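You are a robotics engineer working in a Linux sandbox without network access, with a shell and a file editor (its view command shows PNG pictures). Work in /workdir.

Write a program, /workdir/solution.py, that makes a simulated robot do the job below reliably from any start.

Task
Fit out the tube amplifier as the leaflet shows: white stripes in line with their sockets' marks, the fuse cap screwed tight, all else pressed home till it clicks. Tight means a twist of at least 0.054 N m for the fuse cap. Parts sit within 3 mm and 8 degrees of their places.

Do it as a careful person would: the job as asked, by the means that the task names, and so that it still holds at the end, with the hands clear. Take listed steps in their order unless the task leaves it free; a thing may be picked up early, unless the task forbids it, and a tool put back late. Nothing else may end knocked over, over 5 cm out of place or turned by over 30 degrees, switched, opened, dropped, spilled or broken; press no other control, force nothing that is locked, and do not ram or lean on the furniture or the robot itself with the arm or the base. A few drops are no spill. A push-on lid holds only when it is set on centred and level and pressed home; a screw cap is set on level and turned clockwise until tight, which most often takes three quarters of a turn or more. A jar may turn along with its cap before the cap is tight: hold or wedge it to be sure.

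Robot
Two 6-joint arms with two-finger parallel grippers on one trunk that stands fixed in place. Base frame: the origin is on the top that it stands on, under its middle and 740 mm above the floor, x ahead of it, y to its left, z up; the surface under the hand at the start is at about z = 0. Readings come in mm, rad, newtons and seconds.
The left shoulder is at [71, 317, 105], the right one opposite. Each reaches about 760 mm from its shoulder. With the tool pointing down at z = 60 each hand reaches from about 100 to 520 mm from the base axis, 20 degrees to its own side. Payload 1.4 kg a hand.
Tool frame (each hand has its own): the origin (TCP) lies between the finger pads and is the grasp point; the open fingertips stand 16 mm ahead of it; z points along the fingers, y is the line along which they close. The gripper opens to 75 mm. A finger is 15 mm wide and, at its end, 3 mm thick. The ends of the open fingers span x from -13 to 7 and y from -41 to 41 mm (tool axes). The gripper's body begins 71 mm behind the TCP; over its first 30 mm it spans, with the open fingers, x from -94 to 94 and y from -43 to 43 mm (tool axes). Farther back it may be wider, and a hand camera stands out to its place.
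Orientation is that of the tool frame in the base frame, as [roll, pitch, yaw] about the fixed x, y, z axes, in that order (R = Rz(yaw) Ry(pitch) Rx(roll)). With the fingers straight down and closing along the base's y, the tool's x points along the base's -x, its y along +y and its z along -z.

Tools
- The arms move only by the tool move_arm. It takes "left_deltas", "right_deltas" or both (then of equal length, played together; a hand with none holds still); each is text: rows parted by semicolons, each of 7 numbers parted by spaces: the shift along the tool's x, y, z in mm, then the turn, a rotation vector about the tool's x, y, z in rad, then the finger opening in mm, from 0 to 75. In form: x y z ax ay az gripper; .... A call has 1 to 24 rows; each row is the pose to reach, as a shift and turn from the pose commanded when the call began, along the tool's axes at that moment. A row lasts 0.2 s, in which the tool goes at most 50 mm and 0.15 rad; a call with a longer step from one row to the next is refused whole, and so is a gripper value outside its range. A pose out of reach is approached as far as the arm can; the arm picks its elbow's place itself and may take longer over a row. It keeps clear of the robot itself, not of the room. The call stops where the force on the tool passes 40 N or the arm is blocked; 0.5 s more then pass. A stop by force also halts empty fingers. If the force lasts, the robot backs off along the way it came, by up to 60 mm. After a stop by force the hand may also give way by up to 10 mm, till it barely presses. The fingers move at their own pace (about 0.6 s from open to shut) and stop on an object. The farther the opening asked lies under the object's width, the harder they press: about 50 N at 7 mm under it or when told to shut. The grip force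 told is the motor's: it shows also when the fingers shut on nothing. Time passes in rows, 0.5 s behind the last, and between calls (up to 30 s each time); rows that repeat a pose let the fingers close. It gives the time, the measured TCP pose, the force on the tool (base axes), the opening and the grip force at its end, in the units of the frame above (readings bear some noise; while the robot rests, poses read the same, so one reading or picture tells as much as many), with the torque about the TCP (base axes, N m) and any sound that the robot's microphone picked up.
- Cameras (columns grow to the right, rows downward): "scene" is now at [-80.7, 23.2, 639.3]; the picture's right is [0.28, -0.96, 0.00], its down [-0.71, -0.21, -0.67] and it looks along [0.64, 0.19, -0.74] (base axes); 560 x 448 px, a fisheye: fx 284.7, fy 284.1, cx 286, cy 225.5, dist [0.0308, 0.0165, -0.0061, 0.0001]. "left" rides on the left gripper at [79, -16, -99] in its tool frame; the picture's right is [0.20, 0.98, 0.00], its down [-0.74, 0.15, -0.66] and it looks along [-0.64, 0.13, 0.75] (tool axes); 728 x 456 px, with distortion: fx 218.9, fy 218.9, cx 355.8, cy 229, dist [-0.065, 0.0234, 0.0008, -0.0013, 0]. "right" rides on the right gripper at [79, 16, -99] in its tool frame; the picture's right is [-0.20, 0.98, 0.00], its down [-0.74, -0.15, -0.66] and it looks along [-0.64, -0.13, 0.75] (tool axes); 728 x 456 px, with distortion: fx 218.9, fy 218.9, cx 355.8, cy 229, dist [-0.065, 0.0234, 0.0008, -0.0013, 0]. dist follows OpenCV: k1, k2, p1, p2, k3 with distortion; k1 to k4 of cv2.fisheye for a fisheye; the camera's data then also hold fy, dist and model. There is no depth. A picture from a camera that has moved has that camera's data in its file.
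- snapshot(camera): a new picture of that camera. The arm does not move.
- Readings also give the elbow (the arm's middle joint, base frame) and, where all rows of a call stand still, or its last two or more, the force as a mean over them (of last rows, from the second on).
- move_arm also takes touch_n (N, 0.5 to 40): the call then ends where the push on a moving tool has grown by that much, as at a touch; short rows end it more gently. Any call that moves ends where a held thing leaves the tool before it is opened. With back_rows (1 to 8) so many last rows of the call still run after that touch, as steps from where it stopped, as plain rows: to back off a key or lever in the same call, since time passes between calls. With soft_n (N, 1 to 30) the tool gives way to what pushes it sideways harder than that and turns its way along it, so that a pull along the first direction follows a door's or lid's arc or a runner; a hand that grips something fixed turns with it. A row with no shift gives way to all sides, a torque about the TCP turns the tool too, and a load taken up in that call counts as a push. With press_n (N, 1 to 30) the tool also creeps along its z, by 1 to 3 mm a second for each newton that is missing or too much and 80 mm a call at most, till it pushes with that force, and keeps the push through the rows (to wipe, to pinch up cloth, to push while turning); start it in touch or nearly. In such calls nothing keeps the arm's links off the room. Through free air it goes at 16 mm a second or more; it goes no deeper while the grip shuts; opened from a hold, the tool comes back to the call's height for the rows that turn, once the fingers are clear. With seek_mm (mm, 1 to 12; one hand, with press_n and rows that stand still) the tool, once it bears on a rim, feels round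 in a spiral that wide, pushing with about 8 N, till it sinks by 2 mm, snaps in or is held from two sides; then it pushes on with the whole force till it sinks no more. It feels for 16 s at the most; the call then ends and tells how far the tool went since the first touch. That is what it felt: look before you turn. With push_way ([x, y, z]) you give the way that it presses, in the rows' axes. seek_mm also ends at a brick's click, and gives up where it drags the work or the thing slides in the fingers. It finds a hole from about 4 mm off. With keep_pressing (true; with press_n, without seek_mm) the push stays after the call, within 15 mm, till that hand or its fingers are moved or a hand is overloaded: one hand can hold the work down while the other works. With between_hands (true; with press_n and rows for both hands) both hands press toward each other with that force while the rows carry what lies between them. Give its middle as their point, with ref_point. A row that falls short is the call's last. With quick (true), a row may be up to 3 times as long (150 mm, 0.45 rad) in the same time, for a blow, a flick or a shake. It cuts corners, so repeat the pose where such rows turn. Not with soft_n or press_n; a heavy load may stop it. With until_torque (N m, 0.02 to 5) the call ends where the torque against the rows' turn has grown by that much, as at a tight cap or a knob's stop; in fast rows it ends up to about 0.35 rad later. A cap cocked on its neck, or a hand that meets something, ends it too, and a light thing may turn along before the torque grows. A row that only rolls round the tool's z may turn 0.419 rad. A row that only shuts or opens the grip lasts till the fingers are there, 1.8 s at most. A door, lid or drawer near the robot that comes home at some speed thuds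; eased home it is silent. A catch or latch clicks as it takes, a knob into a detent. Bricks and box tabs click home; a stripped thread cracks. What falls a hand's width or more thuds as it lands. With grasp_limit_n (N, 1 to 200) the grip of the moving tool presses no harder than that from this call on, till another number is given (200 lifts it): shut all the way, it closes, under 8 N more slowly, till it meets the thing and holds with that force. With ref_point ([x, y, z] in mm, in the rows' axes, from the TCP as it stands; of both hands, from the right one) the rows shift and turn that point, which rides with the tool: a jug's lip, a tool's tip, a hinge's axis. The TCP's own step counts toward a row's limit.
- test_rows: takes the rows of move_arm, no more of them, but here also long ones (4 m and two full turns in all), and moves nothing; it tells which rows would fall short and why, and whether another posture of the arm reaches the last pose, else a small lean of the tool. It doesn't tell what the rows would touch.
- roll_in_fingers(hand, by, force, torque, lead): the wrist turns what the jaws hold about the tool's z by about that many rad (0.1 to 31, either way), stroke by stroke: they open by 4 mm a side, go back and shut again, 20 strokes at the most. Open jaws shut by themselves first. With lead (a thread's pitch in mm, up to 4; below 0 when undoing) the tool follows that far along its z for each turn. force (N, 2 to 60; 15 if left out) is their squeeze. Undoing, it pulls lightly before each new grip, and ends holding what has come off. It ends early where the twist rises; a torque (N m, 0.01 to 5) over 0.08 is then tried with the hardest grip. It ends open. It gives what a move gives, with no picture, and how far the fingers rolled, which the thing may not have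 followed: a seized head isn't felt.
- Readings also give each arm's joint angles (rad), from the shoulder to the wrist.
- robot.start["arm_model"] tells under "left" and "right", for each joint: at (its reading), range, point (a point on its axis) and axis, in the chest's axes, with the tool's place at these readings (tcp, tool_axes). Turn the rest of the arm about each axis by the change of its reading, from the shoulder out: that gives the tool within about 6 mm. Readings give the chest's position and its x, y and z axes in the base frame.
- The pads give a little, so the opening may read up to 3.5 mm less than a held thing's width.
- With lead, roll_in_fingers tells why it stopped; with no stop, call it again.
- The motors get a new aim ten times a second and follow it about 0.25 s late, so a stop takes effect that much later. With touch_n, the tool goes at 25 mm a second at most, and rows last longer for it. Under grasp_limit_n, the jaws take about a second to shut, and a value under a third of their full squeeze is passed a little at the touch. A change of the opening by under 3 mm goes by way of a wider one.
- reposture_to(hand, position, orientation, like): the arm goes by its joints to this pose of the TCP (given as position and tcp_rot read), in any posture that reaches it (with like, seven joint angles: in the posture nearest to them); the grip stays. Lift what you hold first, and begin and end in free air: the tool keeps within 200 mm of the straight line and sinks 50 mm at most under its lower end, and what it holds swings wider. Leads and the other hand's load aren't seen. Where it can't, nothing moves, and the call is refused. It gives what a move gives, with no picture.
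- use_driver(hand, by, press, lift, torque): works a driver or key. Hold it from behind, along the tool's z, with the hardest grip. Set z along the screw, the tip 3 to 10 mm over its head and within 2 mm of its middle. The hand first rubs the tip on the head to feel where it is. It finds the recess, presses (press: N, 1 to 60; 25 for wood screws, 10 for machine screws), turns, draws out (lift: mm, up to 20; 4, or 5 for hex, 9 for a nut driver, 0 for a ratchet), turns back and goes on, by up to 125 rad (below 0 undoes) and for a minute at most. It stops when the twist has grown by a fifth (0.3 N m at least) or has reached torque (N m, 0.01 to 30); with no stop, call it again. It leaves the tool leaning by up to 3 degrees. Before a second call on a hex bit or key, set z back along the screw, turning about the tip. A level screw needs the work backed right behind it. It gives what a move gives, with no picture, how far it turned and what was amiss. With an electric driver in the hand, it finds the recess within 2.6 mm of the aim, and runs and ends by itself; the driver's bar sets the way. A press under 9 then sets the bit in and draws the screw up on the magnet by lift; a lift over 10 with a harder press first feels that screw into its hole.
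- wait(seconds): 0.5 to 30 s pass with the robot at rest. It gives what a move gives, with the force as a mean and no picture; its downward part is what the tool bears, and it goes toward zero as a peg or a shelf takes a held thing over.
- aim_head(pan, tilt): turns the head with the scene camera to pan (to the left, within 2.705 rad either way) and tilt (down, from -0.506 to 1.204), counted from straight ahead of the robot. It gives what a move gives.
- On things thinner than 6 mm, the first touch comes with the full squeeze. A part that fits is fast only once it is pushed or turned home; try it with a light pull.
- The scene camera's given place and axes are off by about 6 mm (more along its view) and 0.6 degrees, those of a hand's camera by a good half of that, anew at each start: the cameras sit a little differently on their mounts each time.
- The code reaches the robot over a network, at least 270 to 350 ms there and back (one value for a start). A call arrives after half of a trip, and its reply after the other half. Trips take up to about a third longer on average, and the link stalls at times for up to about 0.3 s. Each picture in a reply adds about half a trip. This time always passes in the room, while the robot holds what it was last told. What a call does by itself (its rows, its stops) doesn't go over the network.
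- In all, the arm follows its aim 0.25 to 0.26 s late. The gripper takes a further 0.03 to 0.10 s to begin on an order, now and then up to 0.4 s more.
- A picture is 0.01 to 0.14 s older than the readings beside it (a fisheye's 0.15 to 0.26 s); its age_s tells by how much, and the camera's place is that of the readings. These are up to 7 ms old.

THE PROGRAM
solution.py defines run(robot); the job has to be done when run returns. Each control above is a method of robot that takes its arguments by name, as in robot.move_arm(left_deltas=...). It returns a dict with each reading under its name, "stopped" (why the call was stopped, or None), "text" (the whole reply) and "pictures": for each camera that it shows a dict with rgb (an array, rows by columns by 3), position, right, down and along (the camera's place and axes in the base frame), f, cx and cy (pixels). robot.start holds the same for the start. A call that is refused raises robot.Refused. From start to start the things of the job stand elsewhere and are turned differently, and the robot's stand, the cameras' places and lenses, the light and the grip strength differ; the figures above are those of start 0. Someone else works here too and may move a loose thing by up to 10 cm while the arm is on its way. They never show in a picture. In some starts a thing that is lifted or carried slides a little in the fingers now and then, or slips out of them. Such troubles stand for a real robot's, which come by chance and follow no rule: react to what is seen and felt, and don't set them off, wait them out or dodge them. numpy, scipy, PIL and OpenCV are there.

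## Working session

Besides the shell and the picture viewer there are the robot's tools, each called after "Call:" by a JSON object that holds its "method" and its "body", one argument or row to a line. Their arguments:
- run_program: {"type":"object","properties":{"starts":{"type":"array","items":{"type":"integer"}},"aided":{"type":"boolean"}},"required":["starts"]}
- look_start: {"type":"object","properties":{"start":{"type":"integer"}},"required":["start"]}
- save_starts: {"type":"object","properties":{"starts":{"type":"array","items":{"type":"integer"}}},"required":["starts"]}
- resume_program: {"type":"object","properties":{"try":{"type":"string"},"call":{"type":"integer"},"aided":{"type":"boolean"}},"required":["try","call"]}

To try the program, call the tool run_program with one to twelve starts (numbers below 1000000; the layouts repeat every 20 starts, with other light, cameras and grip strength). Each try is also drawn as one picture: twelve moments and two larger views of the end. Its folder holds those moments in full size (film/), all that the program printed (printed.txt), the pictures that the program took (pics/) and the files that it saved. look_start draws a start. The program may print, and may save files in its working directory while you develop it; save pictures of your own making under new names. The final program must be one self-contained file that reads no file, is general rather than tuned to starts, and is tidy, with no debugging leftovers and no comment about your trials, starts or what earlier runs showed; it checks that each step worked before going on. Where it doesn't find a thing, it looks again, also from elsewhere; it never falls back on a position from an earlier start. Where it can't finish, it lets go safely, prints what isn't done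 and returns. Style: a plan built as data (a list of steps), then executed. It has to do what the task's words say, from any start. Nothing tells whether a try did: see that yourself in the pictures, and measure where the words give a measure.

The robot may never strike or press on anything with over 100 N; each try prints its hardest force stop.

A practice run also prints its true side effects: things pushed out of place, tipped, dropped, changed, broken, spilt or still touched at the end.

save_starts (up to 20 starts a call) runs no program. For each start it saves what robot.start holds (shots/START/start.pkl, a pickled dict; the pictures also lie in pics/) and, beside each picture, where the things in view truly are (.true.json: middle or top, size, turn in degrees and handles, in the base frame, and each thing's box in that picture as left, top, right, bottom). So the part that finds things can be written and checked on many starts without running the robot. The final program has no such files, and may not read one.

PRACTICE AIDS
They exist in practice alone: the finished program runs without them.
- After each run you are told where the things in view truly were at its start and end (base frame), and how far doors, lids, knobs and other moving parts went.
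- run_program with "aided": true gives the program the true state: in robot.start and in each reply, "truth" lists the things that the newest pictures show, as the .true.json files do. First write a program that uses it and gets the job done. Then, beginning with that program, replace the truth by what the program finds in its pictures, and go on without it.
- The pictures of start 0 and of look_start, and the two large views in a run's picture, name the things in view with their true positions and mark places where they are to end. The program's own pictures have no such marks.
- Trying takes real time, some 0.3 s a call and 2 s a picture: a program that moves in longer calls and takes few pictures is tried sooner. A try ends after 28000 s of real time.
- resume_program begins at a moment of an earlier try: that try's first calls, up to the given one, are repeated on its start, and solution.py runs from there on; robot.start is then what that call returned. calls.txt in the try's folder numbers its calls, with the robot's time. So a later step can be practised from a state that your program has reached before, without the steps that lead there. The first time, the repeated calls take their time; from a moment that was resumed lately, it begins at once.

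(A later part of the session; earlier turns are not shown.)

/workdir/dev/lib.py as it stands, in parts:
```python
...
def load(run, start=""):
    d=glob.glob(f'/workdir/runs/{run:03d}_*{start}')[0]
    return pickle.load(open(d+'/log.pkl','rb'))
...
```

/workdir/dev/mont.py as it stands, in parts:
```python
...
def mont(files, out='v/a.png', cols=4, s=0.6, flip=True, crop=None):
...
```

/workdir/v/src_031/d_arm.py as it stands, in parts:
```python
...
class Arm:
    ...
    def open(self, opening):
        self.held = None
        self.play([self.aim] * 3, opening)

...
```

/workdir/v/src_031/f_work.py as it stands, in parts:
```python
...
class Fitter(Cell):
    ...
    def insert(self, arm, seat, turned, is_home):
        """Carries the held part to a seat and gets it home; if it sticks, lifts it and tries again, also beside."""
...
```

Call:
{"method": "run_program", "body": {
  "starts": [630100,630121,630142,630163,630184,630205,630226,630247,630272,630293,630315,630339]
}}

```text
start 630100: the program ran to its end; ended at 1101 s after 501 calls; force stops 0; side effects: none; picture: runs/033_start630100/film.png
truly, at the start (base frame, mm): amplifier chassis middle [326.0, 152.0, 54.0], turned -90.0 degrees; glass fuse middle [273.0, 583.0, 24.0], turned -93.0 degrees; pilot bulb middle [267.0, 463.0, 22.0], turned -93.0 degrees; fuse cap middle [270.0, 523.0, 20.0], turned -93.0 degrees; pilot dome middle [263.0, 403.0, 27.0], turned -93.0 degrees; round control knob middle [274.0, -190.0, 18.0], turned -98.0 degrees; round control knob middle [262.0, -269.0, 18.0], turned -98.0 degrees; small tube middle [342.0, 559.0, 38.0], turned -93.0 degrees; small tube middle [338.0, 489.0, 38.0], turned -93.0 degrees; small tube middle [334.0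, 419.0, 38.0], turned -93.0 degrees; tube shield middle [412.0, 555.0, 38.0], turned -93.0 degrees; tube shield middle [408.0, 485.0, 38.0], turned -93.0 degrees; tube shield middle [404.0, 415.0, 38.0], turned -93.0 degrees; rectifier tube middle [365.0, -157.0, 54.0], turned -63.0 degrees; can capacitor middle [356.0, -217.0, 54.0], turned -148.0 degrees; output tube middle [348.0, -271.0, 64.0], turned -123.0 degrees
truly, at the end (base frame, mm): amplifier chassis middle [326.0, 152.0, 54.0], turned -90.0 degrees; fuse cap middle [265.0, 262.0, 72.0], turned -68.0 degrees; pilot dome middle [265.0, 197.0, 65.0], turned -140.0 degrees; round control knob middle [265.0, 132.0, 59.0], turned -30.0 degrees; round control knob middle [264.0, 72.0, 59.0], turned -110.0 degrees; tube shield middle [316.0, 267.0, 76.0], turned -140.0 degrees; tube shield middle [316.0, 215.0, 76.0], turned 180.0 degrees; tube shield middle [316.0, 163.0, 76.0], turned -150.0 degrees; rectifier tube middle [379.0, 182.0, 91.0], turned -91.0 degrees; can capacitor middle [379.0, 122.0, 91.0], turned -90.0 degrees; output tube middle [322.0, 107.0, 101.0], turned -91.0 degrees; output tube middle [313.0, 44.0, 101.0], turned -91.0 degrees; amplifier parts board middle [368.0, 487.0, 10.0], turned -93.0 degrees; amplifier parts board middle [352.0, -241.0, 11.0], turned -98.0 degrees; toaster browning dial middle [130.0, 832.0, 38.0], turned to 100.0 degrees (shut 0.0, open 250.0)
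truly, parts that move: toaster browning dial turns from 0 (shut) to 250 (open) degrees: 100 at the start, 100 to 100 on the way, 100 at the end
The amplifier is fitted out.

start 630121: the program ran to its end; ended at 1087 s after 512 calls; force stops 0; side effects: none; picture: runs/033_start630121/film.png
truly, at the start (base frame, mm): amplifier chassis middle [300.0, 167.0, 54.0], turned -96.0 degrees; glass fuse middle [238.0, 585.0, 24.0], turned -101.0 degrees; pilot bulb middle [215.0, 467.0, 22.0], turned -101.0 degrees; fuse cap middle [227.0, 526.0, 20.0], turned -101.0 degrees; pilot dome middle [204.0, 408.0, 27.0], turned -101.0 degrees; round control knob middle [212.0, -194.0, 18.0], turned -89.0 degrees; round control knob middle [214.0, -274.0, 18.0], turned -89.0 degrees; small tube middle [303.0, 552.0, 38.0], turned -101.0 degrees; small tube middle [290.0, 483.0, 38.0], turned -101.0 degrees; small tube middle [276.0, 415.0, 38.0], turned -101.0 degrees; tube shield middle [372.0, 539.0, 38.0], turned -101.0 degrees; tube shield middle [358.0, 470.0, 38.0], turned -101.0 degrees; tube shield middle [345.0, 401.0, 38.0], turned -101.0 degrees; rectifier tube middle [297.0, -148.0, 54.0], turned -54.0 degrees; can capacitor middle [298.0, -208.0, 54.0], turned -139.0 degrees; output tube middle [298.0, -263.0, 64.0], turned -114.0 degrees
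truly, at the end (base frame, mm): amplifier chassis middle [300.0, 167.0, 54.0], turned -96.0 degrees; fuse cap middle [252.0, 283.0, 72.0], turned -109.0 degrees; pilot dome middle [245.0, 218.0, 65.0], turned 173.0 degrees; round control knob middle [238.0, 154.0, 59.0], turned -47.0 degrees; round control knob middle [231.0, 94.0, 59.0], turned -106.0 degrees; tube shield middle [303.0, 282.0, 76.0], turned -157.0 degrees; tube shield middle [298.0, 231.0, 76.0], turned 165.0 degrees; tube shield middle [292.0, 179.0, 76.0], turned -167.0 degrees; rectifier tube middle [356.0, 191.0, 91.0], turned -97.0 degrees; can capacitor middle [351.0, 131.0, 91.0], turned -97.0 degrees; output tube middle [291.0, 123.0, 101.0], turned -95.0 degrees; output tube middle [276.0, 61.0, 101.0], turned -97.0 degrees; amplifier parts board middle [319.0, 478.0, 10.0], turned -101.0 degrees; amplifier parts board middle [298.0, -233.0, 11.0], turned -89.0 degrees; toaster browning dial middle [80.0, 832.0, 38.0], turned to 100.0 degrees (shut 0.0, open 250.0)
truly, parts that move: toaster browning dial turns from 0 (shut) to 250 (open) degrees: 100 at the start, 100 to 100 on the way, 100 at the end
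The amplifier is fitted out.

start 630142: the program ran to its end; ended at 1128 s after 522 calls; force stops 0; side effects: none; picture: runs/033_start630142/film.png
truly, at the start (base frame, mm): amplifier chassis middle [315.0, 152.0, 54.0], turned -80.0 degrees; glass fuse middle [201.0, 570.0, 24.0], turned -89.0 degrees; pilot bulb middle [203.0, 450.0, 22.0], turned -89.0 degrees; fuse cap middle [202.0, 510.0, 20.0], turned -89.0 degrees; pilot dome middle [204.0, 390.0, 27.0], turned -89.0 degrees; round control knob middle [211.0, -193.0, 18.0], turned -89.0 degrees; round control knob middle [212.0, -273.0, 18.0], turned -89.0 degrees; small tube middle [272.0, 551.0, 38.0], turned -89.0 degrees; small tube middle [273.0, 481.0, 38.0], turned -89.0 degrees; small tube middle [274.0, 411.0, 38.0], turned -89.0 degrees; tube shield middle [342.0, 552.0, 38.0], turned -89.0 degrees; tube shield middle [343.0, 482.0, 38.0], turned -89.0 degrees; tube shield middle [344.0, 412.0, 38.0], turned -89.0 degrees; rectifier tube middle [295.0, -147.0, 54.0], turned -54.0 degrees; can capacitor middle [296.0, -207.0, 54.0], turned -139.0 degrees; output tube middle [297.0, -262.0, 64.0], turned -114.0 degrees
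truly, at the end (base frame, mm): amplifier chassis middle [315.0, 152.0, 54.0], turned -80.0 degrees; fuse cap middle [236.0, 250.0, 72.0], turned -80.0 degrees; pilot dome middle [247.0, 186.0, 65.0], turned 170.0 degrees; round control knob middle [258.0, 122.0, 59.0], turned -51.0 degrees; round control knob middle [269.0, 62.0, 59.0], turned -110.0 degrees; tube shield middle [285.0, 263.0, 76.0], turned -170.0 degrees; tube shield middle [294.0, 212.0, 76.0], turned -170.0 degrees; tube shield middle [303.0, 161.0, 76.0], turned -141.0 degrees; rectifier tube middle [362.0, 191.0, 91.0], turned -80.0 degrees; can capacitor middle [373.0, 132.0, 91.0], turned -81.0 degrees; output tube middle [319.0, 107.0, 101.0], turned -79.0 degrees; output tube middle [322.0, 43.0, 101.0], turned -81.0 degrees; amplifier parts board middle [303.0, 482.0, 10.0], turned -89.0 degrees; amplifier parts board middle [296.0, -232.0, 11.0], turned -89.0 degrees; toaster browning dial middle [80.0, 832.0, 38.0], turned to 100.0 degrees (shut 0.0, open 250.0)
truly, parts that move: toaster browning dial turns from 0 (shut) to 250 (open) degrees: 100 at the start, 100 to 100 on the way, 100 at the end
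The amplifier is fitted out.

start 630163: the program ran to its end; ended at 1105 s after 514 calls; force stops 0; side effects: none; picture: runs/033_start630163/film.png
truly, at the start (base frame, mm): amplifier chassis middle [374.0, 175.0, 54.0], turned -77.0 degrees; glass fuse middle [269.0, 581.0, 24.0], turned -92.0 degrees; fuse cap middle [267.0, 521.0, 20.0], turned -92.0 degrees; pilot dome middle [263.0, 401.0, 27.0], turned -92.0 degrees; round control knob middle [269.0, -191.0, 18.0], turned -89.0 degrees; round control knob middle [270.0, -271.0, 18.0], turned -89.0 degrees; small tube middle [338.0, 559.0, 38.0], turned -92.0 degrees; small tube middle [336.0, 489.0, 38.0], turned -92.0 degrees; small tube middle [334.0, 419.0, 38.0], turned -92.0 degrees; tube shield middle [408.0, 557.0, 38.0], turned -92.0 degrees; tube shield middle [406.0, 487.0, 38.0], turned -92.0 degrees; tube shield middle [404.0, 417.0, 38.0], turned -92.0 degrees; rectifier tube middle [354.0, -145.0, 54.0], turned -54.0 degrees; can capacitor middle [354.0, -205.0, 54.0], turned -139.0 degrees; output tube middle [355.0, -260.0, 64.0], turned -114.0 degrees; output tube middle [355.0, -315.0, 64.0], turned -29.0 degrees
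truly, at the end (base frame, mm): amplifier chassis middle [374.0, 175.0, 54.0], turned -77.0 degrees; fuse cap middle [291.0, 269.0, 72.0], turned -66.0 degrees; pilot dome middle [305.0, 205.0, 65.0], turned -138.0 degrees; round control knob middle [319.0, 142.0, 59.0], turned -38.0 degrees; round control knob middle [332.0, 83.0, 59.0], turned -117.0 degrees; tube shield middle [339.0, 285.0, 76.0], turned -167.0 degrees; tube shield middle [351.0, 234.0, 76.0], turned -178.0 degrees; tube shield middle [362.0, 183.0, 76.0], turned -138.0 degrees; rectifier tube middle [419.0, 215.0, 91.0], turned -78.0 degrees; can capacitor middle [433.0, 157.0, 91.0], turned -78.0 degrees; output tube middle [380.0, 130.0, 101.0], turned -76.0 degrees; output tube middle [386.0, 67.0, 101.0], turned -78.0 degrees; amplifier parts board middle [366.0, 488.0, 10.0], turned -92.0 degrees; amplifier parts board middle [355.0, -230.0, 11.0], turned -89.0 degrees; toaster browning dial middle [130.0, 832.0, 38.0], turned to 100.0 degrees (shut 0.0, open 250.0)
truly, parts that move: toaster browning dial turns from 0 (shut) to 250 (open) degrees: 100 at the start, 100 to 100 on the way, 100 at the end
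The amplifier is fitted out.

start 630184: the program ran to its end; ended at 1128 s after 516 calls; force stops 0; side effects: none; picture: runs/033_start630184/film.png
truly, at the start (base frame, mm): amplifier chassis middle [374.0, 175.0, 54.0], turned -106.0 degrees; glass fuse middle [257.0, 583.0, 24.0], turned -87.0 degrees; pilot bulb middle [263.0, 463.0, 22.0], turned -87.0 degrees; fuse cap middle [260.0, 523.0, 20.0], turned -87.0 degrees; pilot dome middle [266.0, 403.0, 27.0], turned -87.0 degrees; round control knob middle [268.0, -178.0, 18.0], turned -95.0 degrees; round control knob middle [261.0, -257.0, 18.0], turned -95.0 degrees; small tube middle [328.0, 566.0, 38.0], turned -87.0 degrees; small tube middle [331.0, 496.0, 38.0], turned -87.0 degrees; small tube middle [335.0, 426.0, 38.0], turned -87.0 degrees; tube shield middle [398.0, 570.0, 38.0], turned -87.0 degrees; tube shield middle [401.0, 500.0, 38.0], turned -87.0 degrees; tube shield middle [405.0, 430.0, 38.0], turned -87.0 degrees; rectifier tube middle [357.0, -141.0, 54.0], turned -60.0 degrees; can capacitor middle [352.0, -201.0, 54.0], turned -145.0 degrees; output tube middle [346.0, -255.0, 64.0], turned -120.0 degrees
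truly, at the end (base frame, mm): amplifier chassis middle [374.0, 175.0, 54.0], turned -106.0 degrees; fuse cap middle [346.0, 298.0, 72.0], turned -58.0 degrees; pilot dome middle [328.0, 236.0, 65.0], turned -127.0 degrees; round control knob middle [310.0, 173.0, 59.0], turned -37.0 degrees; round control knob middle [294.0, 115.0, 59.0], turned -106.0 degrees; tube shield middle [397.0, 289.0, 76.0], turned -146.0 degrees; tube shield middle [382.0, 239.0, 76.0], turned -86.0 degrees; tube shield middle [368.0, 189.0, 76.0], turned -126.0 degrees; rectifier tube middle [434.0, 190.0, 91.0], turned -106.0 degrees; can capacitor middle [418.0, 131.0, 91.0], turned -107.0 degrees; output tube middle [358.0, 133.0, 101.0], turned -106.0 degrees; output tube middle [333.0, 75.0, 101.0], turned -107.0 degrees; amplifier parts board middle [361.0, 498.0, 10.0], turned -87.0 degrees; amplifier parts board middle [349.0, -226.0, 11.0], turned -95.0 degrees; toaster browning dial middle [130.0, 832.0, 38.0], turned to 100.0 degrees (shut 0.0, open 250.0)
truly, parts that move: toaster browning dial turns from 0 (shut) to 250 (open) degrees: 100 at the start, 100 to 100 on the way, 100 at the end
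The amplifier is fitted out.

start 630205: the program ran to its end; ended at 1208 s after 549 calls; force stops 0; side effects: none; picture: runs/033_start630205/film.png
truly, at the start (base frame, mm): amplifier chassis middle [361.0, 188.0, 54.0], turned -91.0 degrees; glass fuse middle [252.0, 577.0, 24.0], turned -86.0 degrees; pilot bulb middle [260.0, 457.0, 22.0], turned -86.0 degrees; fuse cap middle [256.0, 517.0, 20.0], turned -86.0 degrees; pilot dome middle [265.0, 397.0, 27.0], turned -86.0 degrees; round control knob middle [258.0, -189.0, 18.0], turned -93.0 degrees; round control knob middle [255.0, -269.0, 18.0], turned -93.0 degrees; small tube middle [323.0, 562.0, 38.0], turned -86.0 degrees; small tube middle [328.0, 492.0, 38.0], turned -86.0 degrees; small tube middle [333.0, 422.0, 38.0], turned -86.0 degrees; tube shield middle [393.0, 567.0, 38.0], turned -86.0 degrees; tube shield middle [398.0, 497.0, 38.0], turned -86.0 degrees; tube shield middle [403.0, 427.0, 38.0], turned -86.0 degrees; rectifier tube middle [345.0, -148.0, 54.0], turned -58.0 degrees; can capacitor middle [342.0, -208.0, 54.0], turned -143.0 degrees; output tube middle [340.0, -263.0, 64.0], turned -118.0 degrees
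truly, at the end (base frame, mm): amplifier chassis middle [361.0, 188.0, 54.0], turned -91.0 degrees; fuse cap middle [302.0, 299.0, 72.0], turned -64.0 degrees; pilot dome middle [301.0, 234.0, 65.0], turned -132.0 degrees; round control knob middle [300.0, 169.0, 59.0], turned -42.0 degrees; round control knob middle [298.0, 109.0, 59.0], turned -111.0 degrees; tube shield middle [353.0, 303.0, 76.0], turned -131.0 degrees; tube shield middle [352.0, 251.0, 76.0], turned 169.0 degrees; tube shield middle [351.0, 199.0, 76.0], turned -132.0 degrees; rectifier tube middle [415.0, 217.0, 91.0], turned -93.0 degrees; can capacitor middle [414.0, 156.0, 92.0], turned -92.0 degrees; output tube middle [356.0, 143.0, 101.0], turned -90.0 degrees; output tube middle [347.0, 80.0, 101.0], turned -91.0 degrees; amplifier parts board middle [358.0, 494.0, 10.0], turned -86.0 degrees; amplifier parts board middle [341.0, -233.0, 11.0], turned -93.0 degrees; toaster browning dial middle [130.0, 832.0, 38.0], turned to 100.0 degrees (shut 0.0, open 250.0)
truly, parts that move: toaster browning dial turns from 0 (shut) to 250 (open) degrees: 100 at the start, 100 to 100 on the way, 100 at the end
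output tube 2: stopped in row 8 (left hand): the arm was blocked; the commanded pose is now the measured one
The amplifier is fitted out.

start 630226: the program ran to its end; ended at 1200 s after 545 calls; force stops 0; side effects: none; picture: runs/033_start630226/film.png
truly, at the start (base frame, mm): amplifier chassis middle [353.0, 154.0, 54.0], turned -96.0 degrees; glass fuse middle [260.0, 530.0, 24.0], turned -90.0 degrees; pilot bulb middle [260.0, 410.0, 22.0], turned -90.0 degrees; fuse cap middle [260.0, 470.0, 20.0], turned -90.0 degrees; pilot dome middle [260.0, 350.0, 27.0], turned -90.0 degrees; round control knob middle [260.0, -258.0, 18.0], turned -94.0 degrees; round control knob middle [254.0, -337.0, 18.0], turned -94.0 degrees; small tube middle [330.0, 510.0, 38.0], turned -90.0 degrees; small tube middle [330.0, 440.0, 38.0], turned -90.0 degrees; small tube middle [330.0, 370.0, 38.0], turned -90.0 degrees; tube shield middle [400.0, 510.0, 38.0], turned -90.0 degrees; tube shield middle [400.0, 440.0, 38.0], turned -90.0 degrees; tube shield middle [400.0, 370.0, 38.0], turned -90.0 degrees; rectifier tube middle [348.0, -219.0, 54.0], turned -59.0 degrees; can capacitor middle [344.0, -279.0, 54.0], turned -144.0 degrees; output tube middle [339.0, -334.0, 64.0], turned -119.0 degrees
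truly, at the end (base frame, mm): amplifier chassis middle [353.0, 154.0, 54.0], turned -96.0 degrees; fuse cap middle [303.0, 270.0, 72.0], turned -178.0 degrees; pilot dome middle [297.0, 205.0, 65.0], turned -126.0 degrees; round control knob middle [290.0, 140.0, 59.0], turned -25.0 degrees; round control knob middle [284.0, 81.0, 59.0], turned 54.0 degrees; tube shield middle [355.0, 270.0, 76.0], turned -126.0 degrees; tube shield middle [349.0, 218.0, 76.0], turned -126.0 degrees; tube shield middle [344.0, 166.0, 76.0], turned -105.0 degrees; rectifier tube middle [409.0, 179.0, 91.0], turned -97.0 degrees; can capacitor middle [404.0, 119.0, 91.0], turned -97.0 degrees; output tube middle [345.0, 110.0, 101.0], turned -94.0 degrees; output tube middle [330.0, 48.0, 101.0], turned -97.0 degrees; amplifier parts board middle [360.0, 440.0, 10.0], turned -90.0 degrees; amplifier parts board middle [342.0, -304.0, 11.0], turned -94.0 degrees; toaster browning dial middle [130.0, 782.0, 38.0], turned to 100.0 degrees (shut 0.0, open 250.0); toaster cancel button middle [70.0, 785.0, 38.0], slid to -0.0 (shut 0.0, open 2.0)
truly, parts that move: toaster browning dial turns from 0 (shut) to 250 (open) degrees: 100 at the start, 100 to 100 on the way, 100 at the end; toaster cancel button slides from 0 (shut) to 2 (open) mm: -0 at the start, -0 to -0 on the way, -0 at the end
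The amplifier is fitted out.

start 630247: the program ran to its end; ended at 1046 s after 495 calls; force stops 0; side effects: none; picture: runs/033_start630247/film.png
truly, at the start (base frame, mm): amplifier chassis middle [331.0, 179.0, 54.0], turned -86.0 degrees; glass fuse middle [250.0, 583.0, 24.0], turned -89.0 degrees; fuse cap middle [251.0, 523.0, 20.0], turned -89.0 degrees; pilot dome middle [252.0, 403.0, 27.0], turned -89.0 degrees; round control knob middle [253.0, -204.0, 18.0], turned -94.0 degrees; round control knob middle [248.0, -284.0, 18.0], turned -94.0 degrees; small tube middle [320.0, 564.0, 38.0], turned -89.0 degrees; small tube middle [321.0, 494.0, 38.0], turned -89.0 degrees; small tube middle [322.0, 424.0, 38.0], turned -89.0 degrees; tube shield middle [390.0, 564.0, 38.0], turned -89.0 degrees; tube shield middle [391.0, 494.0, 38.0], turned -89.0 degrees; tube shield middle [392.0, 424.0, 38.0], turned -89.0 degrees; rectifier tube middle [341.0, -165.0, 54.0], turned -59.0 degrees; can capacitor middle [337.0, -225.0, 54.0], turned -144.0 degrees; output tube middle [333.0, -280.0, 64.0], turned -119.0 degrees; output tube middle [329.0, -334.0, 64.0], turned -34.0 degrees
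truly, at the end (base frame, mm): amplifier chassis middle [331.0, 179.0, 54.0], turned -86.0 degrees; fuse cap middle [264.0, 285.0, 72.0], turned -69.0 degrees; pilot dome middle [268.0, 220.0, 65.0], turned -137.0 degrees; round control knob middle [272.0, 155.0, 59.0], turned -67.0 degrees; round control knob middle [276.0, 95.0, 59.0], turned -106.0 degrees; tube shield middle [314.0, 293.0, 76.0], turned -175.0 degrees; tube shield middle [318.0, 241.0, 76.0], turned -177.0 degrees; tube shield middle [321.0, 189.0, 76.0], turned -137.0 degrees; rectifier tube middle [382.0, 212.0, 91.0], turned -87.0 degrees; can capacitor middle [387.0, 152.0, 91.0], turned -87.0 degrees; output tube middle [330.0, 134.0, 101.0], turned -86.0 degrees; output tube middle [326.0, 70.0, 101.0], turned -87.0 degrees; amplifier parts board middle [351.0, 494.0, 10.0], turned -89.0 degrees; amplifier parts board middle [335.0, -250.0, 11.0], turned -94.0 degrees; toaster browning dial middle [130.0, 832.0, 38.0], turned to 100.0 degrees (shut 0.0, open 250.0)
truly, parts that move: toaster browning dial turns from 0 (shut) to 250 (open) degrees: 100 at the start, 100 to 100 on the way, 100 at the end
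The amplifier is fitted out.

start 630272: the program ran to its end; ended at 1066 s after 513 calls; force stops 0; side effects: none; picture: runs/033_start630272/film.png
truly, at the start (base frame, mm): amplifier chassis middle [327.0, 175.0, 54.0], turned -81.0 degrees; glass fuse middle [260.0, 580.0, 24.0], turned -90.0 degrees; pilot bulb middle [260.0, 460.0, 22.0], turned -90.0 degrees; fuse cap middle [260.0, 520.0, 20.0], turned -90.0 degrees; pilot dome middle [260.0, 400.0, 27.0], turned -90.0 degrees; round control knob middle [271.0, -212.0, 18.0], turned -86.0 degrees; round control knob middle [276.0, -292.0, 18.0], turned -86.0 degrees; small tube middle [330.0, 560.0, 38.0], turned -90.0 degrees; small tube middle [330.0, 490.0, 38.0], turned -90.0 degrees; small tube middle [330.0, 420.0, 38.0], turned -90.0 degrees; tube shield middle [400.0, 560.0, 38.0], turned -90.0 degrees; tube shield middle [400.0, 490.0, 38.0], turned -90.0 degrees; tube shield middle [400.0, 420.0, 38.0], turned -90.0 degrees; rectifier tube middle [353.0, -162.0, 54.0], turned -51.0 degrees; can capacitor middle [357.0, -222.0, 54.0], turned -136.0 degrees; output tube middle [360.0, -276.0, 64.0], turned -111.0 degrees
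truly, at the end (base frame, mm): amplifier chassis middle [327.0, 175.0, 54.0], turned -81.0 degrees; fuse cap middle [250.0, 275.0, 72.0], turned -63.0 degrees; pilot dome middle [260.0, 211.0, 65.0], turned -141.0 degrees; round control knob middle [270.0, 146.0, 59.0], turned -41.0 degrees; round control knob middle [279.0, 87.0, 59.0], turned -111.0 degrees; tube shield middle [300.0, 288.0, 76.0], turned -130.0 degrees; tube shield middle [308.0, 236.0, 76.0], turned -171.0 degrees; tube shield middle [316.0, 185.0, 76.0], turned -131.0 degrees; rectifier tube middle [375.0, 213.0, 91.0], turned -81.0 degrees; can capacitor middle [385.0, 154.0, 91.0], turned -82.0 degrees; output tube middle [330.0, 130.0, 101.0], turned -80.0 degrees; output tube middle [332.0, 67.0, 101.0], turned -82.0 degrees; amplifier parts board middle [360.0, 490.0, 10.0], turned -90.0 degrees; amplifier parts board middle [358.0, -247.0, 11.0], turned -86.0 degrees; toaster browning dial middle [130.0, 832.0, 38.0], turned to 100.0 degrees (shut 0.0, open 250.0)
truly, parts that move: toaster browning dial turns from 0 (shut) to 250 (open) degrees: 100 at the start, 100 to 100 on the way, 100 at the end
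The amplifier is fitted out.

start 630293: the program ran to its end; ended at 1073 s after 507 calls; force stops 0; side effects: none; picture: runs/033_start630293/film.png
truly, at the start (base frame, mm): amplifier chassis middle [344.0, 152.0, 54.0], turned -88.0 degrees; glass fuse middle [260.0, 530.0, 24.0], turned -90.0 degrees; pilot bulb middle [260.0, 410.0, 22.0], turned -90.0 degrees; fuse cap middle [260.0, 470.0, 20.0], turned -90.0 degrees; pilot dome middle [260.0, 350.0, 27.0], turned -90.0 degrees; round control knob middle [261.0, -252.0, 18.0], turned -92.0 degrees; round control knob middle [258.0, -332.0, 18.0], turned -92.0 degrees; small tube middle [330.0, 510.0, 38.0], turned -90.0 degrees; small tube middle [330.0, 440.0, 38.0], turned -90.0 degrees; small tube middle [330.0, 370.0, 38.0], turned -90.0 degrees; tube shield middle [400.0, 510.0, 38.0], turned -90.0 degrees; tube shield middle [400.0, 440.0, 38.0], turned -90.0 degrees; tube shield middle [400.0, 370.0, 38.0], turned -90.0 degrees; rectifier tube middle [347.0, -209.0, 54.0], turned -57.0 degrees; can capacitor middle [345.0, -269.0, 54.0], turned -142.0 degrees; output tube middle [343.0, -324.0, 64.0], turned -117.0 degrees
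truly, at the end (base frame, mm): amplifier chassis middle [344.0, 152.0, 54.0], turned -88.0 degrees; fuse cap middle [278.0, 260.0, 72.0], turned -76.0 degrees; pilot dome middle [281.0, 195.0, 65.0], turned -127.0 degrees; round control knob middle [284.0, 130.0, 59.0], turned -27.0 degrees; round control knob middle [286.0, 70.0, 59.0], turned -58.0 degrees; tube shield middle [329.0, 267.0, 76.0], turned -128.0 degrees; tube shield middle [331.0, 215.0, 76.0], turned -169.0 degrees; tube shield middle [333.0, 163.0, 76.0], turned -127.0 degrees; rectifier tube middle [396.0, 184.0, 91.0], turned -89.0 degrees; can capacitor middle [399.0, 125.0, 91.0], turned -89.0 degrees; output tube middle [342.0, 107.0, 101.0], turned -85.0 degrees; output tube middle [336.0, 44.0, 101.0], turned -89.0 degrees; amplifier parts board middle [359.0, 440.0, 10.0], turned -90.0 degrees; amplifier parts board middle [344.0, -294.0, 11.0], turned -92.0 degrees; toaster browning dial middle [130.0, 782.0, 38.0], turned to 100.0 degrees (shut 0.0, open 250.0)
truly, parts that move: toaster browning dial turns from 0 (shut) to 250 (open) degrees: 100 at the start, 100 to 100 on the way, 100 at the end
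The amplifier is fitted out.

start 630315: the program ran to its end; ended at 1093 s after 513 calls; force stops 0; side effects: none; picture: runs/033_start630315/film.png
truly, at the start (base frame, mm): amplifier chassis middle [321.0, 179.0, 54.0], turned -93.0 degrees; glass fuse middle [260.0, 580.0, 24.0], turned -90.0 degrees; fuse cap middle [260.0, 520.0, 20.0], turned -90.0 degrees; pilot dome middle [260.0, 400.0, 27.0], turned -90.0 degrees; round control knob middle [270.0, -199.0, 18.0], turned -88.0 degrees; round control knob middle [273.0, -279.0, 18.0], turned -88.0 degrees; small tube middle [330.0, 560.0, 38.0], turned -90.0 degrees; small tube middle [330.0, 490.0, 38.0], turned -90.0 degrees; small tube middle [330.0, 420.0, 38.0], turned -90.0 degrees; tube shield middle [400.0, 560.0, 38.0], turned -90.0 degrees; tube shield middle [400.0, 490.0, 38.0], turned -90.0 degrees; tube shield middle [400.0, 420.0, 38.0], turned -90.0 degrees; rectifier tube middle [354.0, -152.0, 54.0], turned -53.0 degrees; can capacitor middle [356.0, -212.0, 54.0], turned -138.0 degrees; output tube middle [357.0, -267.0, 64.0], turned -113.0 degrees; output tube middle [359.0, -322.0, 64.0], turned -28.0 degrees
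truly, at the end (base frame, mm): amplifier chassis middle [321.0, 179.0, 54.0], turned -93.0 degrees; fuse cap middle [265.0, 292.0, 72.0], turned -63.0 degrees; pilot dome middle [262.0, 227.0, 65.0], turned -133.0 degrees; round control knob middle [259.0, 162.0, 59.0], turned -53.0 degrees; round control knob middle [256.0, 102.0, 59.0], turned -53.0 degrees; tube shield middle [316.0, 295.0, 76.0], turned -132.0 degrees; tube shield middle [314.0, 243.0, 76.0], turned 177.0 degrees; tube shield middle [311.0, 191.0, 76.0], turned -133.0 degrees; rectifier tube middle [375.0, 207.0, 91.0], turned -92.0 degrees; can capacitor middle [373.0, 147.0, 91.0], turned -94.0 degrees; output tube middle [315.0, 135.0, 101.0], turned -92.0 degrees; output tube middle [304.0, 72.0, 101.0], turned -93.0 degrees; amplifier parts board middle [360.0, 490.0, 10.0], turned -90.0 degrees; amplifier parts board middle [357.0, -237.0, 11.0], turned -88.0 degrees; toaster browning dial middle [130.0, 832.0, 38.0], turned to 100.0 degrees (shut 0.0, open 250.0)
truly, parts that move: toaster browning dial turns from 0 (shut) to 250 (open) degrees: 100 at the start, 100 to 100 on the way, 100 at the end
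The amplifier is fitted out.

start 630339: the program ran to its end; ended at 1170 s after 534 calls; force stops 0; side effects: none; picture: runs/033_start630339/film.png
truly, at the start (base frame, mm): amplifier chassis middle [367.0, 157.0, 54.0], turned -76.0 degrees; glass fuse middle [260.0, 580.0, 24.0], turned -90.0 degrees; fuse cap middle [260.0, 520.0, 20.0], turned -90.0 degrees; pilot dome middle [260.0, 400.0, 27.0], turned -90.0 degrees; round control knob middle [278.0, -183.0, 18.0], turned -90.0 degrees; round control knob middle [279.0, -263.0, 18.0], turned -90.0 degrees; small tube middle [330.0, 560.0, 38.0], turned -90.0 degrees; small tube middle [330.0, 490.0, 38.0], turned -90.0 degrees; small tube middle [330.0, 420.0, 38.0], turned -90.0 degrees; tube shield middle [400.0, 560.0, 38.0], turned -90.0 degrees; tube shield middle [400.0, 490.0, 38.0], turned -90.0 degrees; tube shield middle [400.0, 420.0, 38.0], turned -90.0 degrees; rectifier tube middle [363.0, -138.0, 54.0], turned -55.0 degrees; can capacitor middle [363.0, -198.0, 54.0], turned -140.0 degrees; output tube middle [364.0, -253.0, 64.0], turned -115.0 degrees; output tube middle [364.0, -308.0, 64.0], turned -30.0 degrees
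truly, at the end (base frame, mm): amplifier chassis middle [367.0, 157.0, 54.0], turned -76.0 degrees; fuse cap middle [281.0, 249.0, 72.0], turned -69.0 degrees; pilot dome middle [297.0, 186.0, 65.0], turned -136.0 degrees; round control knob middle [313.0, 123.0, 59.0], turned -46.0 degrees; round control knob middle [327.0, 64.0, 59.0], turned -115.0 degrees; tube shield middle [329.0, 266.0, 76.0], turned -165.0 degrees; tube shield middle [342.0, 216.0, 76.0], turned -166.0 degrees; tube shield middle [354.0, 165.0, 76.0], turned -136.0 degrees; rectifier tube middle [411.0, 199.0, 91.0], turned -76.0 degrees; can capacitor middle [426.0, 141.0, 91.0], turned -76.0 degrees; output tube middle [374.0, 112.0, 101.0], turned -74.0 degrees; output tube middle [382.0, 49.0, 101.0], turned -76.0 degrees; amplifier parts board middle [360.0, 490.0, 10.0], turned -90.0 degrees; amplifier parts board middle [364.0, -223.0, 11.0], turned -90.0 degrees; toaster browning dial middle [130.0, 832.0, 38.0], turned to 100.0 degrees (shut 0.0, open 250.0)
truly, parts that move: toaster browning dial turns from 0 (shut) to 250 (open) degrees: 100 at the start, 100 to 100 on the way, 100 at the end
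fuse: the fingers did not get the fuse
The amplifier is fitted out.
```

```bash
cd /workdir; md5sum solution.py v/solution_031.py; echo == 630205; grep -v -E "^[0-9]+ [0-9.]+ s (move_arm|snapshot)$" runs/033_start630205/calls.txt | cut -c1-220 | head -20; ls runs/033_start630205/pics | grep png | tail -32 | tr '\n' ' '; ls runs/033_start630205/film; echo == 630339; grep -v -E "^[0-9]+ [0-9.]+ s (move_arm|snapshot)$" runs/033_start630339/calls.txt | cut -c1-220 | head; for s in 033_start630339 033_start630226 032_start51006; do echo $s; sed -n 1,260p runs/$s/calls.txt | awk '{printf "%s", ($4=="snapshot"?"S":($4=="move_arm"?"m":"R"))} END {print ""}'; done; cat dev/mont.py | head -30
```

```text
430b3680c82dc33255947dc3f495913a  solution.py
430b3680c82dc33255947dc3f495913a  v/solution_031.py
== 630205
526 1152.5 s reposture_to
458_left.png 460_left.png 462_left.png 465_left.png 467_left.png 477_left.png 480_left.png 482_left.png 486_left.png 489_left.png 494_left.png 496_left.png 506_left.png 510_left.png 515_left.png 519_left.png 530_left.png 536_right.png 538_right.png 543_right.png 547_right.png 551_right.png 554_right.png 567_right.png 573_left.png 575_left.png 579_left.png 587_left.png 591_left.png 593_left.png 596_left.png 605_left.png 00_0s.png
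01_43s.png
02_83s.png
03_140s.png
04_202s.png
05_286s.png
06_395s.png
07_548s.png
08_716s.png
09_887s.png
10_1040s.png
11_1208s.png
== 630339
033_start630339
mmmmSmSmmSmSmmSmSmmSmmSmmmSmSmmmmmmmSmmSmSmmmmmmmmmSmSmSmmSmmSmmmmmmmSmmSmSmSmmSmmSmSmmmmmmmmSmmSmSmmmSmmSmmSmSmmmmmmmmmmmmmSmmmmmmmmmmmmmmSmmmmmmmmmmmmmmSmmmmmmmmmmmmmmmSmmmmmmmmmmmmmmSmmmmmmmSmmmSmSmmmSmmSmmmSmSmmmmmmmmmSmmmmSmSmSmmSmSmmmmmmmmmSmmmSmSmmSmmSm
033_start630226
mmmmSmSmSmSmmSmSmSmmSmmmSmSmmmmmmSmmSmSmSmmSmmmSmmSmmmmmmSmmSmSmSmmSmmmSmmSmmmmmmmmSmmSSmSmSmSmmSmSmSmmmSmmmSmmmSmmmmmmmmmmmmmSmmmmmmmmmmmmmmmSmmmmmmmmmmmmmmmSmmmmmmmmmmmmmmmSmmmmmmmmmmmmmmmSmmmmmmmmSmmmSmSmSmmSmmSmSmmmmmmSmmmSmSmmSmmmSmmmSmmmmmmmmmSmmmSmSmmmS
032_start51006
mmmSmSmmSmSmmSmSmSmmSmmSmmSmmmmmmSmmSmSmSmmSmmmSmmmmmmmmmSmmSmSmSmmSmSmSmmmmmmmSmmSmSmSmmSmSmSmmmmmmmmmmmmmmSmmmmmmmmmmmmmmSmmmmmmmmmmmmmmSmmmmmmmmmmmmmmmSmmmmmmmmmmmmmmSmmmmmmmmSmmmSmSmSmmSmmSmSmmmmmmmmSmmmSmSmmSmmmSmSmmmmmmmmmmSmmmSmSmmSmmSmSmmSmmmmmmmSmmSmS
import sys, cv2, glob, numpy as np, os
def mont(files, out='v/a.png', cols=4, s=0.6, flip=True, crop=None):
    ims=[]
    for f in files:
        im=cv2.imread(f) if isinstance(f,str) else f
        if flip: im=im[::-1,::-1]
        if crop: im=im[crop[1]:crop[3],crop[0]:crop[2]]
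        im=cv2.resize(np.ascontiguousarray(im),None,fx=s,fy=s,interpolation=cv2.INTER_AREA if s<1 else cv2.INTER_CUBIC)
        if isinstance(f,str): cv2.putText(im,os.path.basename(f)[:-4],(3,15),0,0.5,(0,255,255),1)
        ims.append(im)
    h=max(i.shape[0] for i in ims); w=max(i.shape[1] for i in ims)
    ims=[cv2.copyMakeBorder(i,0,h-i.shape[0],0,w-i.shape[1],0) for i in ims]
    while len(ims)%cols: ims.append(np.zeros_like(ims[0]))
    cv2.imwrite(out,np.vstack([np.hstack(ims[i:i+cols]) for i in range(0,len(ims),cols)]))
```

View /workdir/runs/033_start630205/film.png

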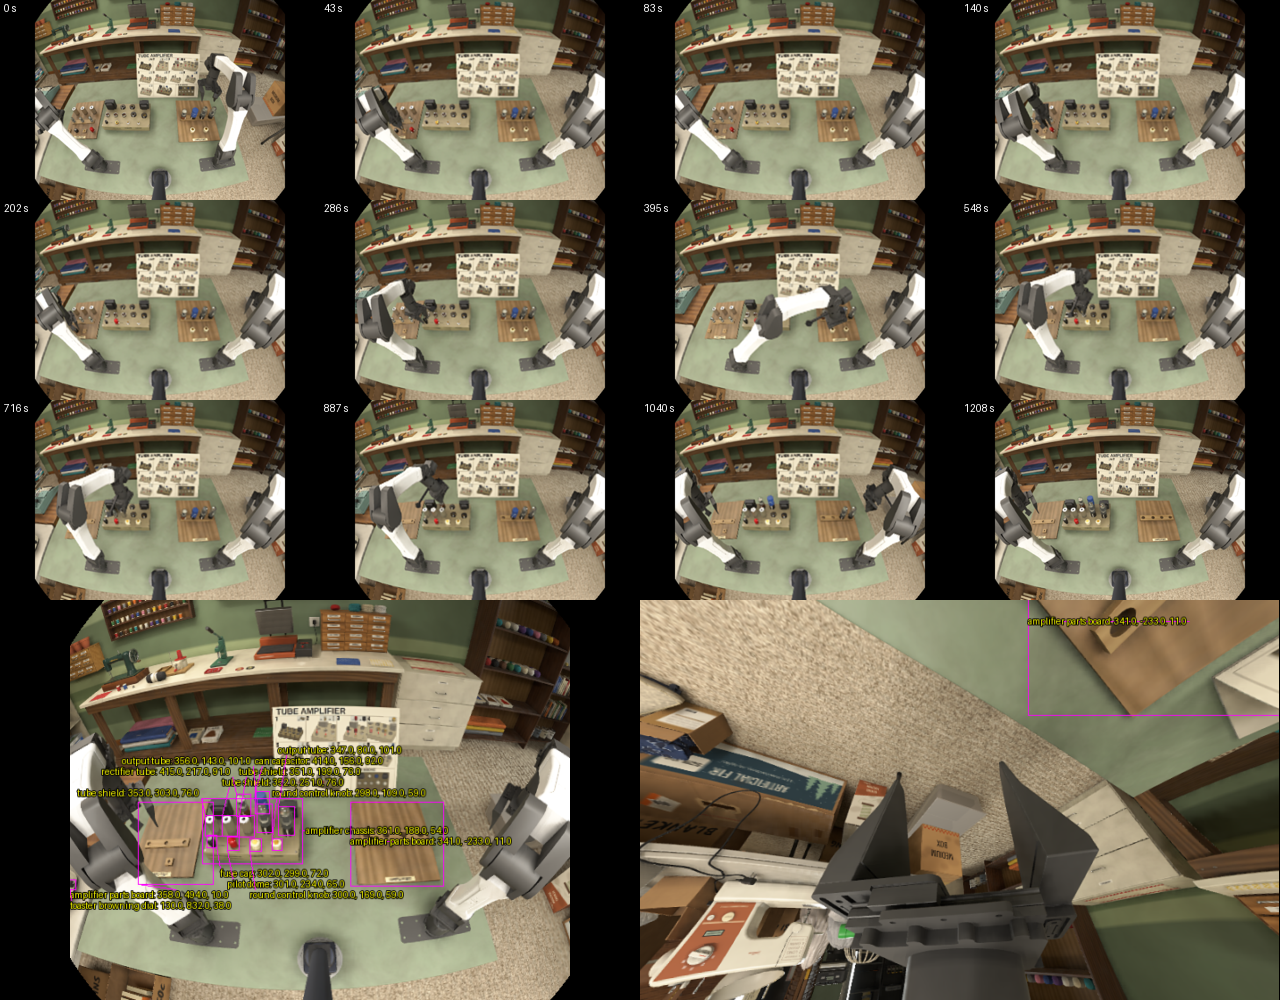

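```bash
cd /workdir; sed -n 508,535p runs/033_start630205/calls.txt | tr '\n' ';'; echo; python3 - <<'EOF'
import sys, glob, json, os
sys.path.insert(0, 'dev')
from mont import mont
def pics(run, side='left'):
    return sorted(glob.glob(f'runs/{run}/pics/*_{side}.png'), key=lambda f: int(os.path.basename(f).split('_')[0]))
p = pics('033_start630205')[-8:]
for f in p:
    j = json.load(open(f[:-4] + '.json')); print(os.path.basename(f), j.get('position'), j.get('along'))
mont(p[:6], 'v/blocked.png', 3, .65)
p = pics('033_start630339'); print([os.path.basename(f)[:3] for f in p[:30]])
mont(p[10:22], 'v/fusemiss.png', 4, .5)
p = pics('033_start630226'); print([os.path.basename(f)[:3] for f in p[:45]])
mont(p[25:41], 'v/cap226.png', 4, .5)
EOF
```

```text
508 1108.6 s move_arm;509 1111.7 s move_arm;510 1112.1 s snapshot;511 1118.7 s move_arm;512 1119.8 s move_arm;513 1121.5 s move_arm;514 1127.2 s move_arm;515 1130.8 s move_arm;516 1131.2 s snapshot;517 1136.2 s move_arm;518 1136.6 s snapshot;519 1139.5 s move_arm;520 1142.2 s move_arm;521 1144.3 s move_arm;522 1144.7 s snapshot;523 1147.9 s move_arm;524 1149.6 s move_arm;525 1151.5 s move_arm;526 1152.5 s reposture_to;527 1158.3 s move_arm;528 1159.6 s move_arm;529 1160.0 s snapshot;530 1164.6 s move_arm;531 1167.3 s move_arm;532 1170.0 s move_arm;533 1170.4 s snapshot;534 1174.2 s move_arm;535 1174.5 s snapshot;
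573_left.png [233.7, -127.5, 135.0] [0.4903, -0.8589, 0.1482]
575_left.png [248.2, -174.2, 105.9] [0.4901, -0.8536, 0.1768]
579_left.png [245.4, -175.7, 105.7] [0.4947, -0.8523, 0.17]
587_left.png [235.3, 208.2, 175.2] [0.8221, -0.5517, 0.1411]
591_left.png [236.3, 202.7, 147.6] [0.83, -0.5295, 0.1758]
593_left.png [234.6, 201.0, 149.1] [0.8334, -0.5276, 0.1643]
596_left.png [234.6, 200.6, 150.5] [0.836, -0.5257, 0.1573]
605_left.png [204.1, 237.4, 176.3] [0.8232, -0.5423, 0.1682]
['000', '006', '009', '019', '022', '026', '030', '036', '038', '049', '053', '056', '069', '071', '074', '078', '081', '091', '095', '097', '100', '103', '107', '109', '120', '124', '126', '131', '134', '138']
['000', '006', '009', '018', '021', '023', '027', '033', '035', '044', '048', '051', '053', '057', '063', '067', '075', '079', '082', '084', '088', '093', '096', '107', '111', '112', '114', '117', '119', '123', '125', '128', '132', '137', '142', '157', '175', '193', '211', '228', '238', '297', '299', '304', '307']
```

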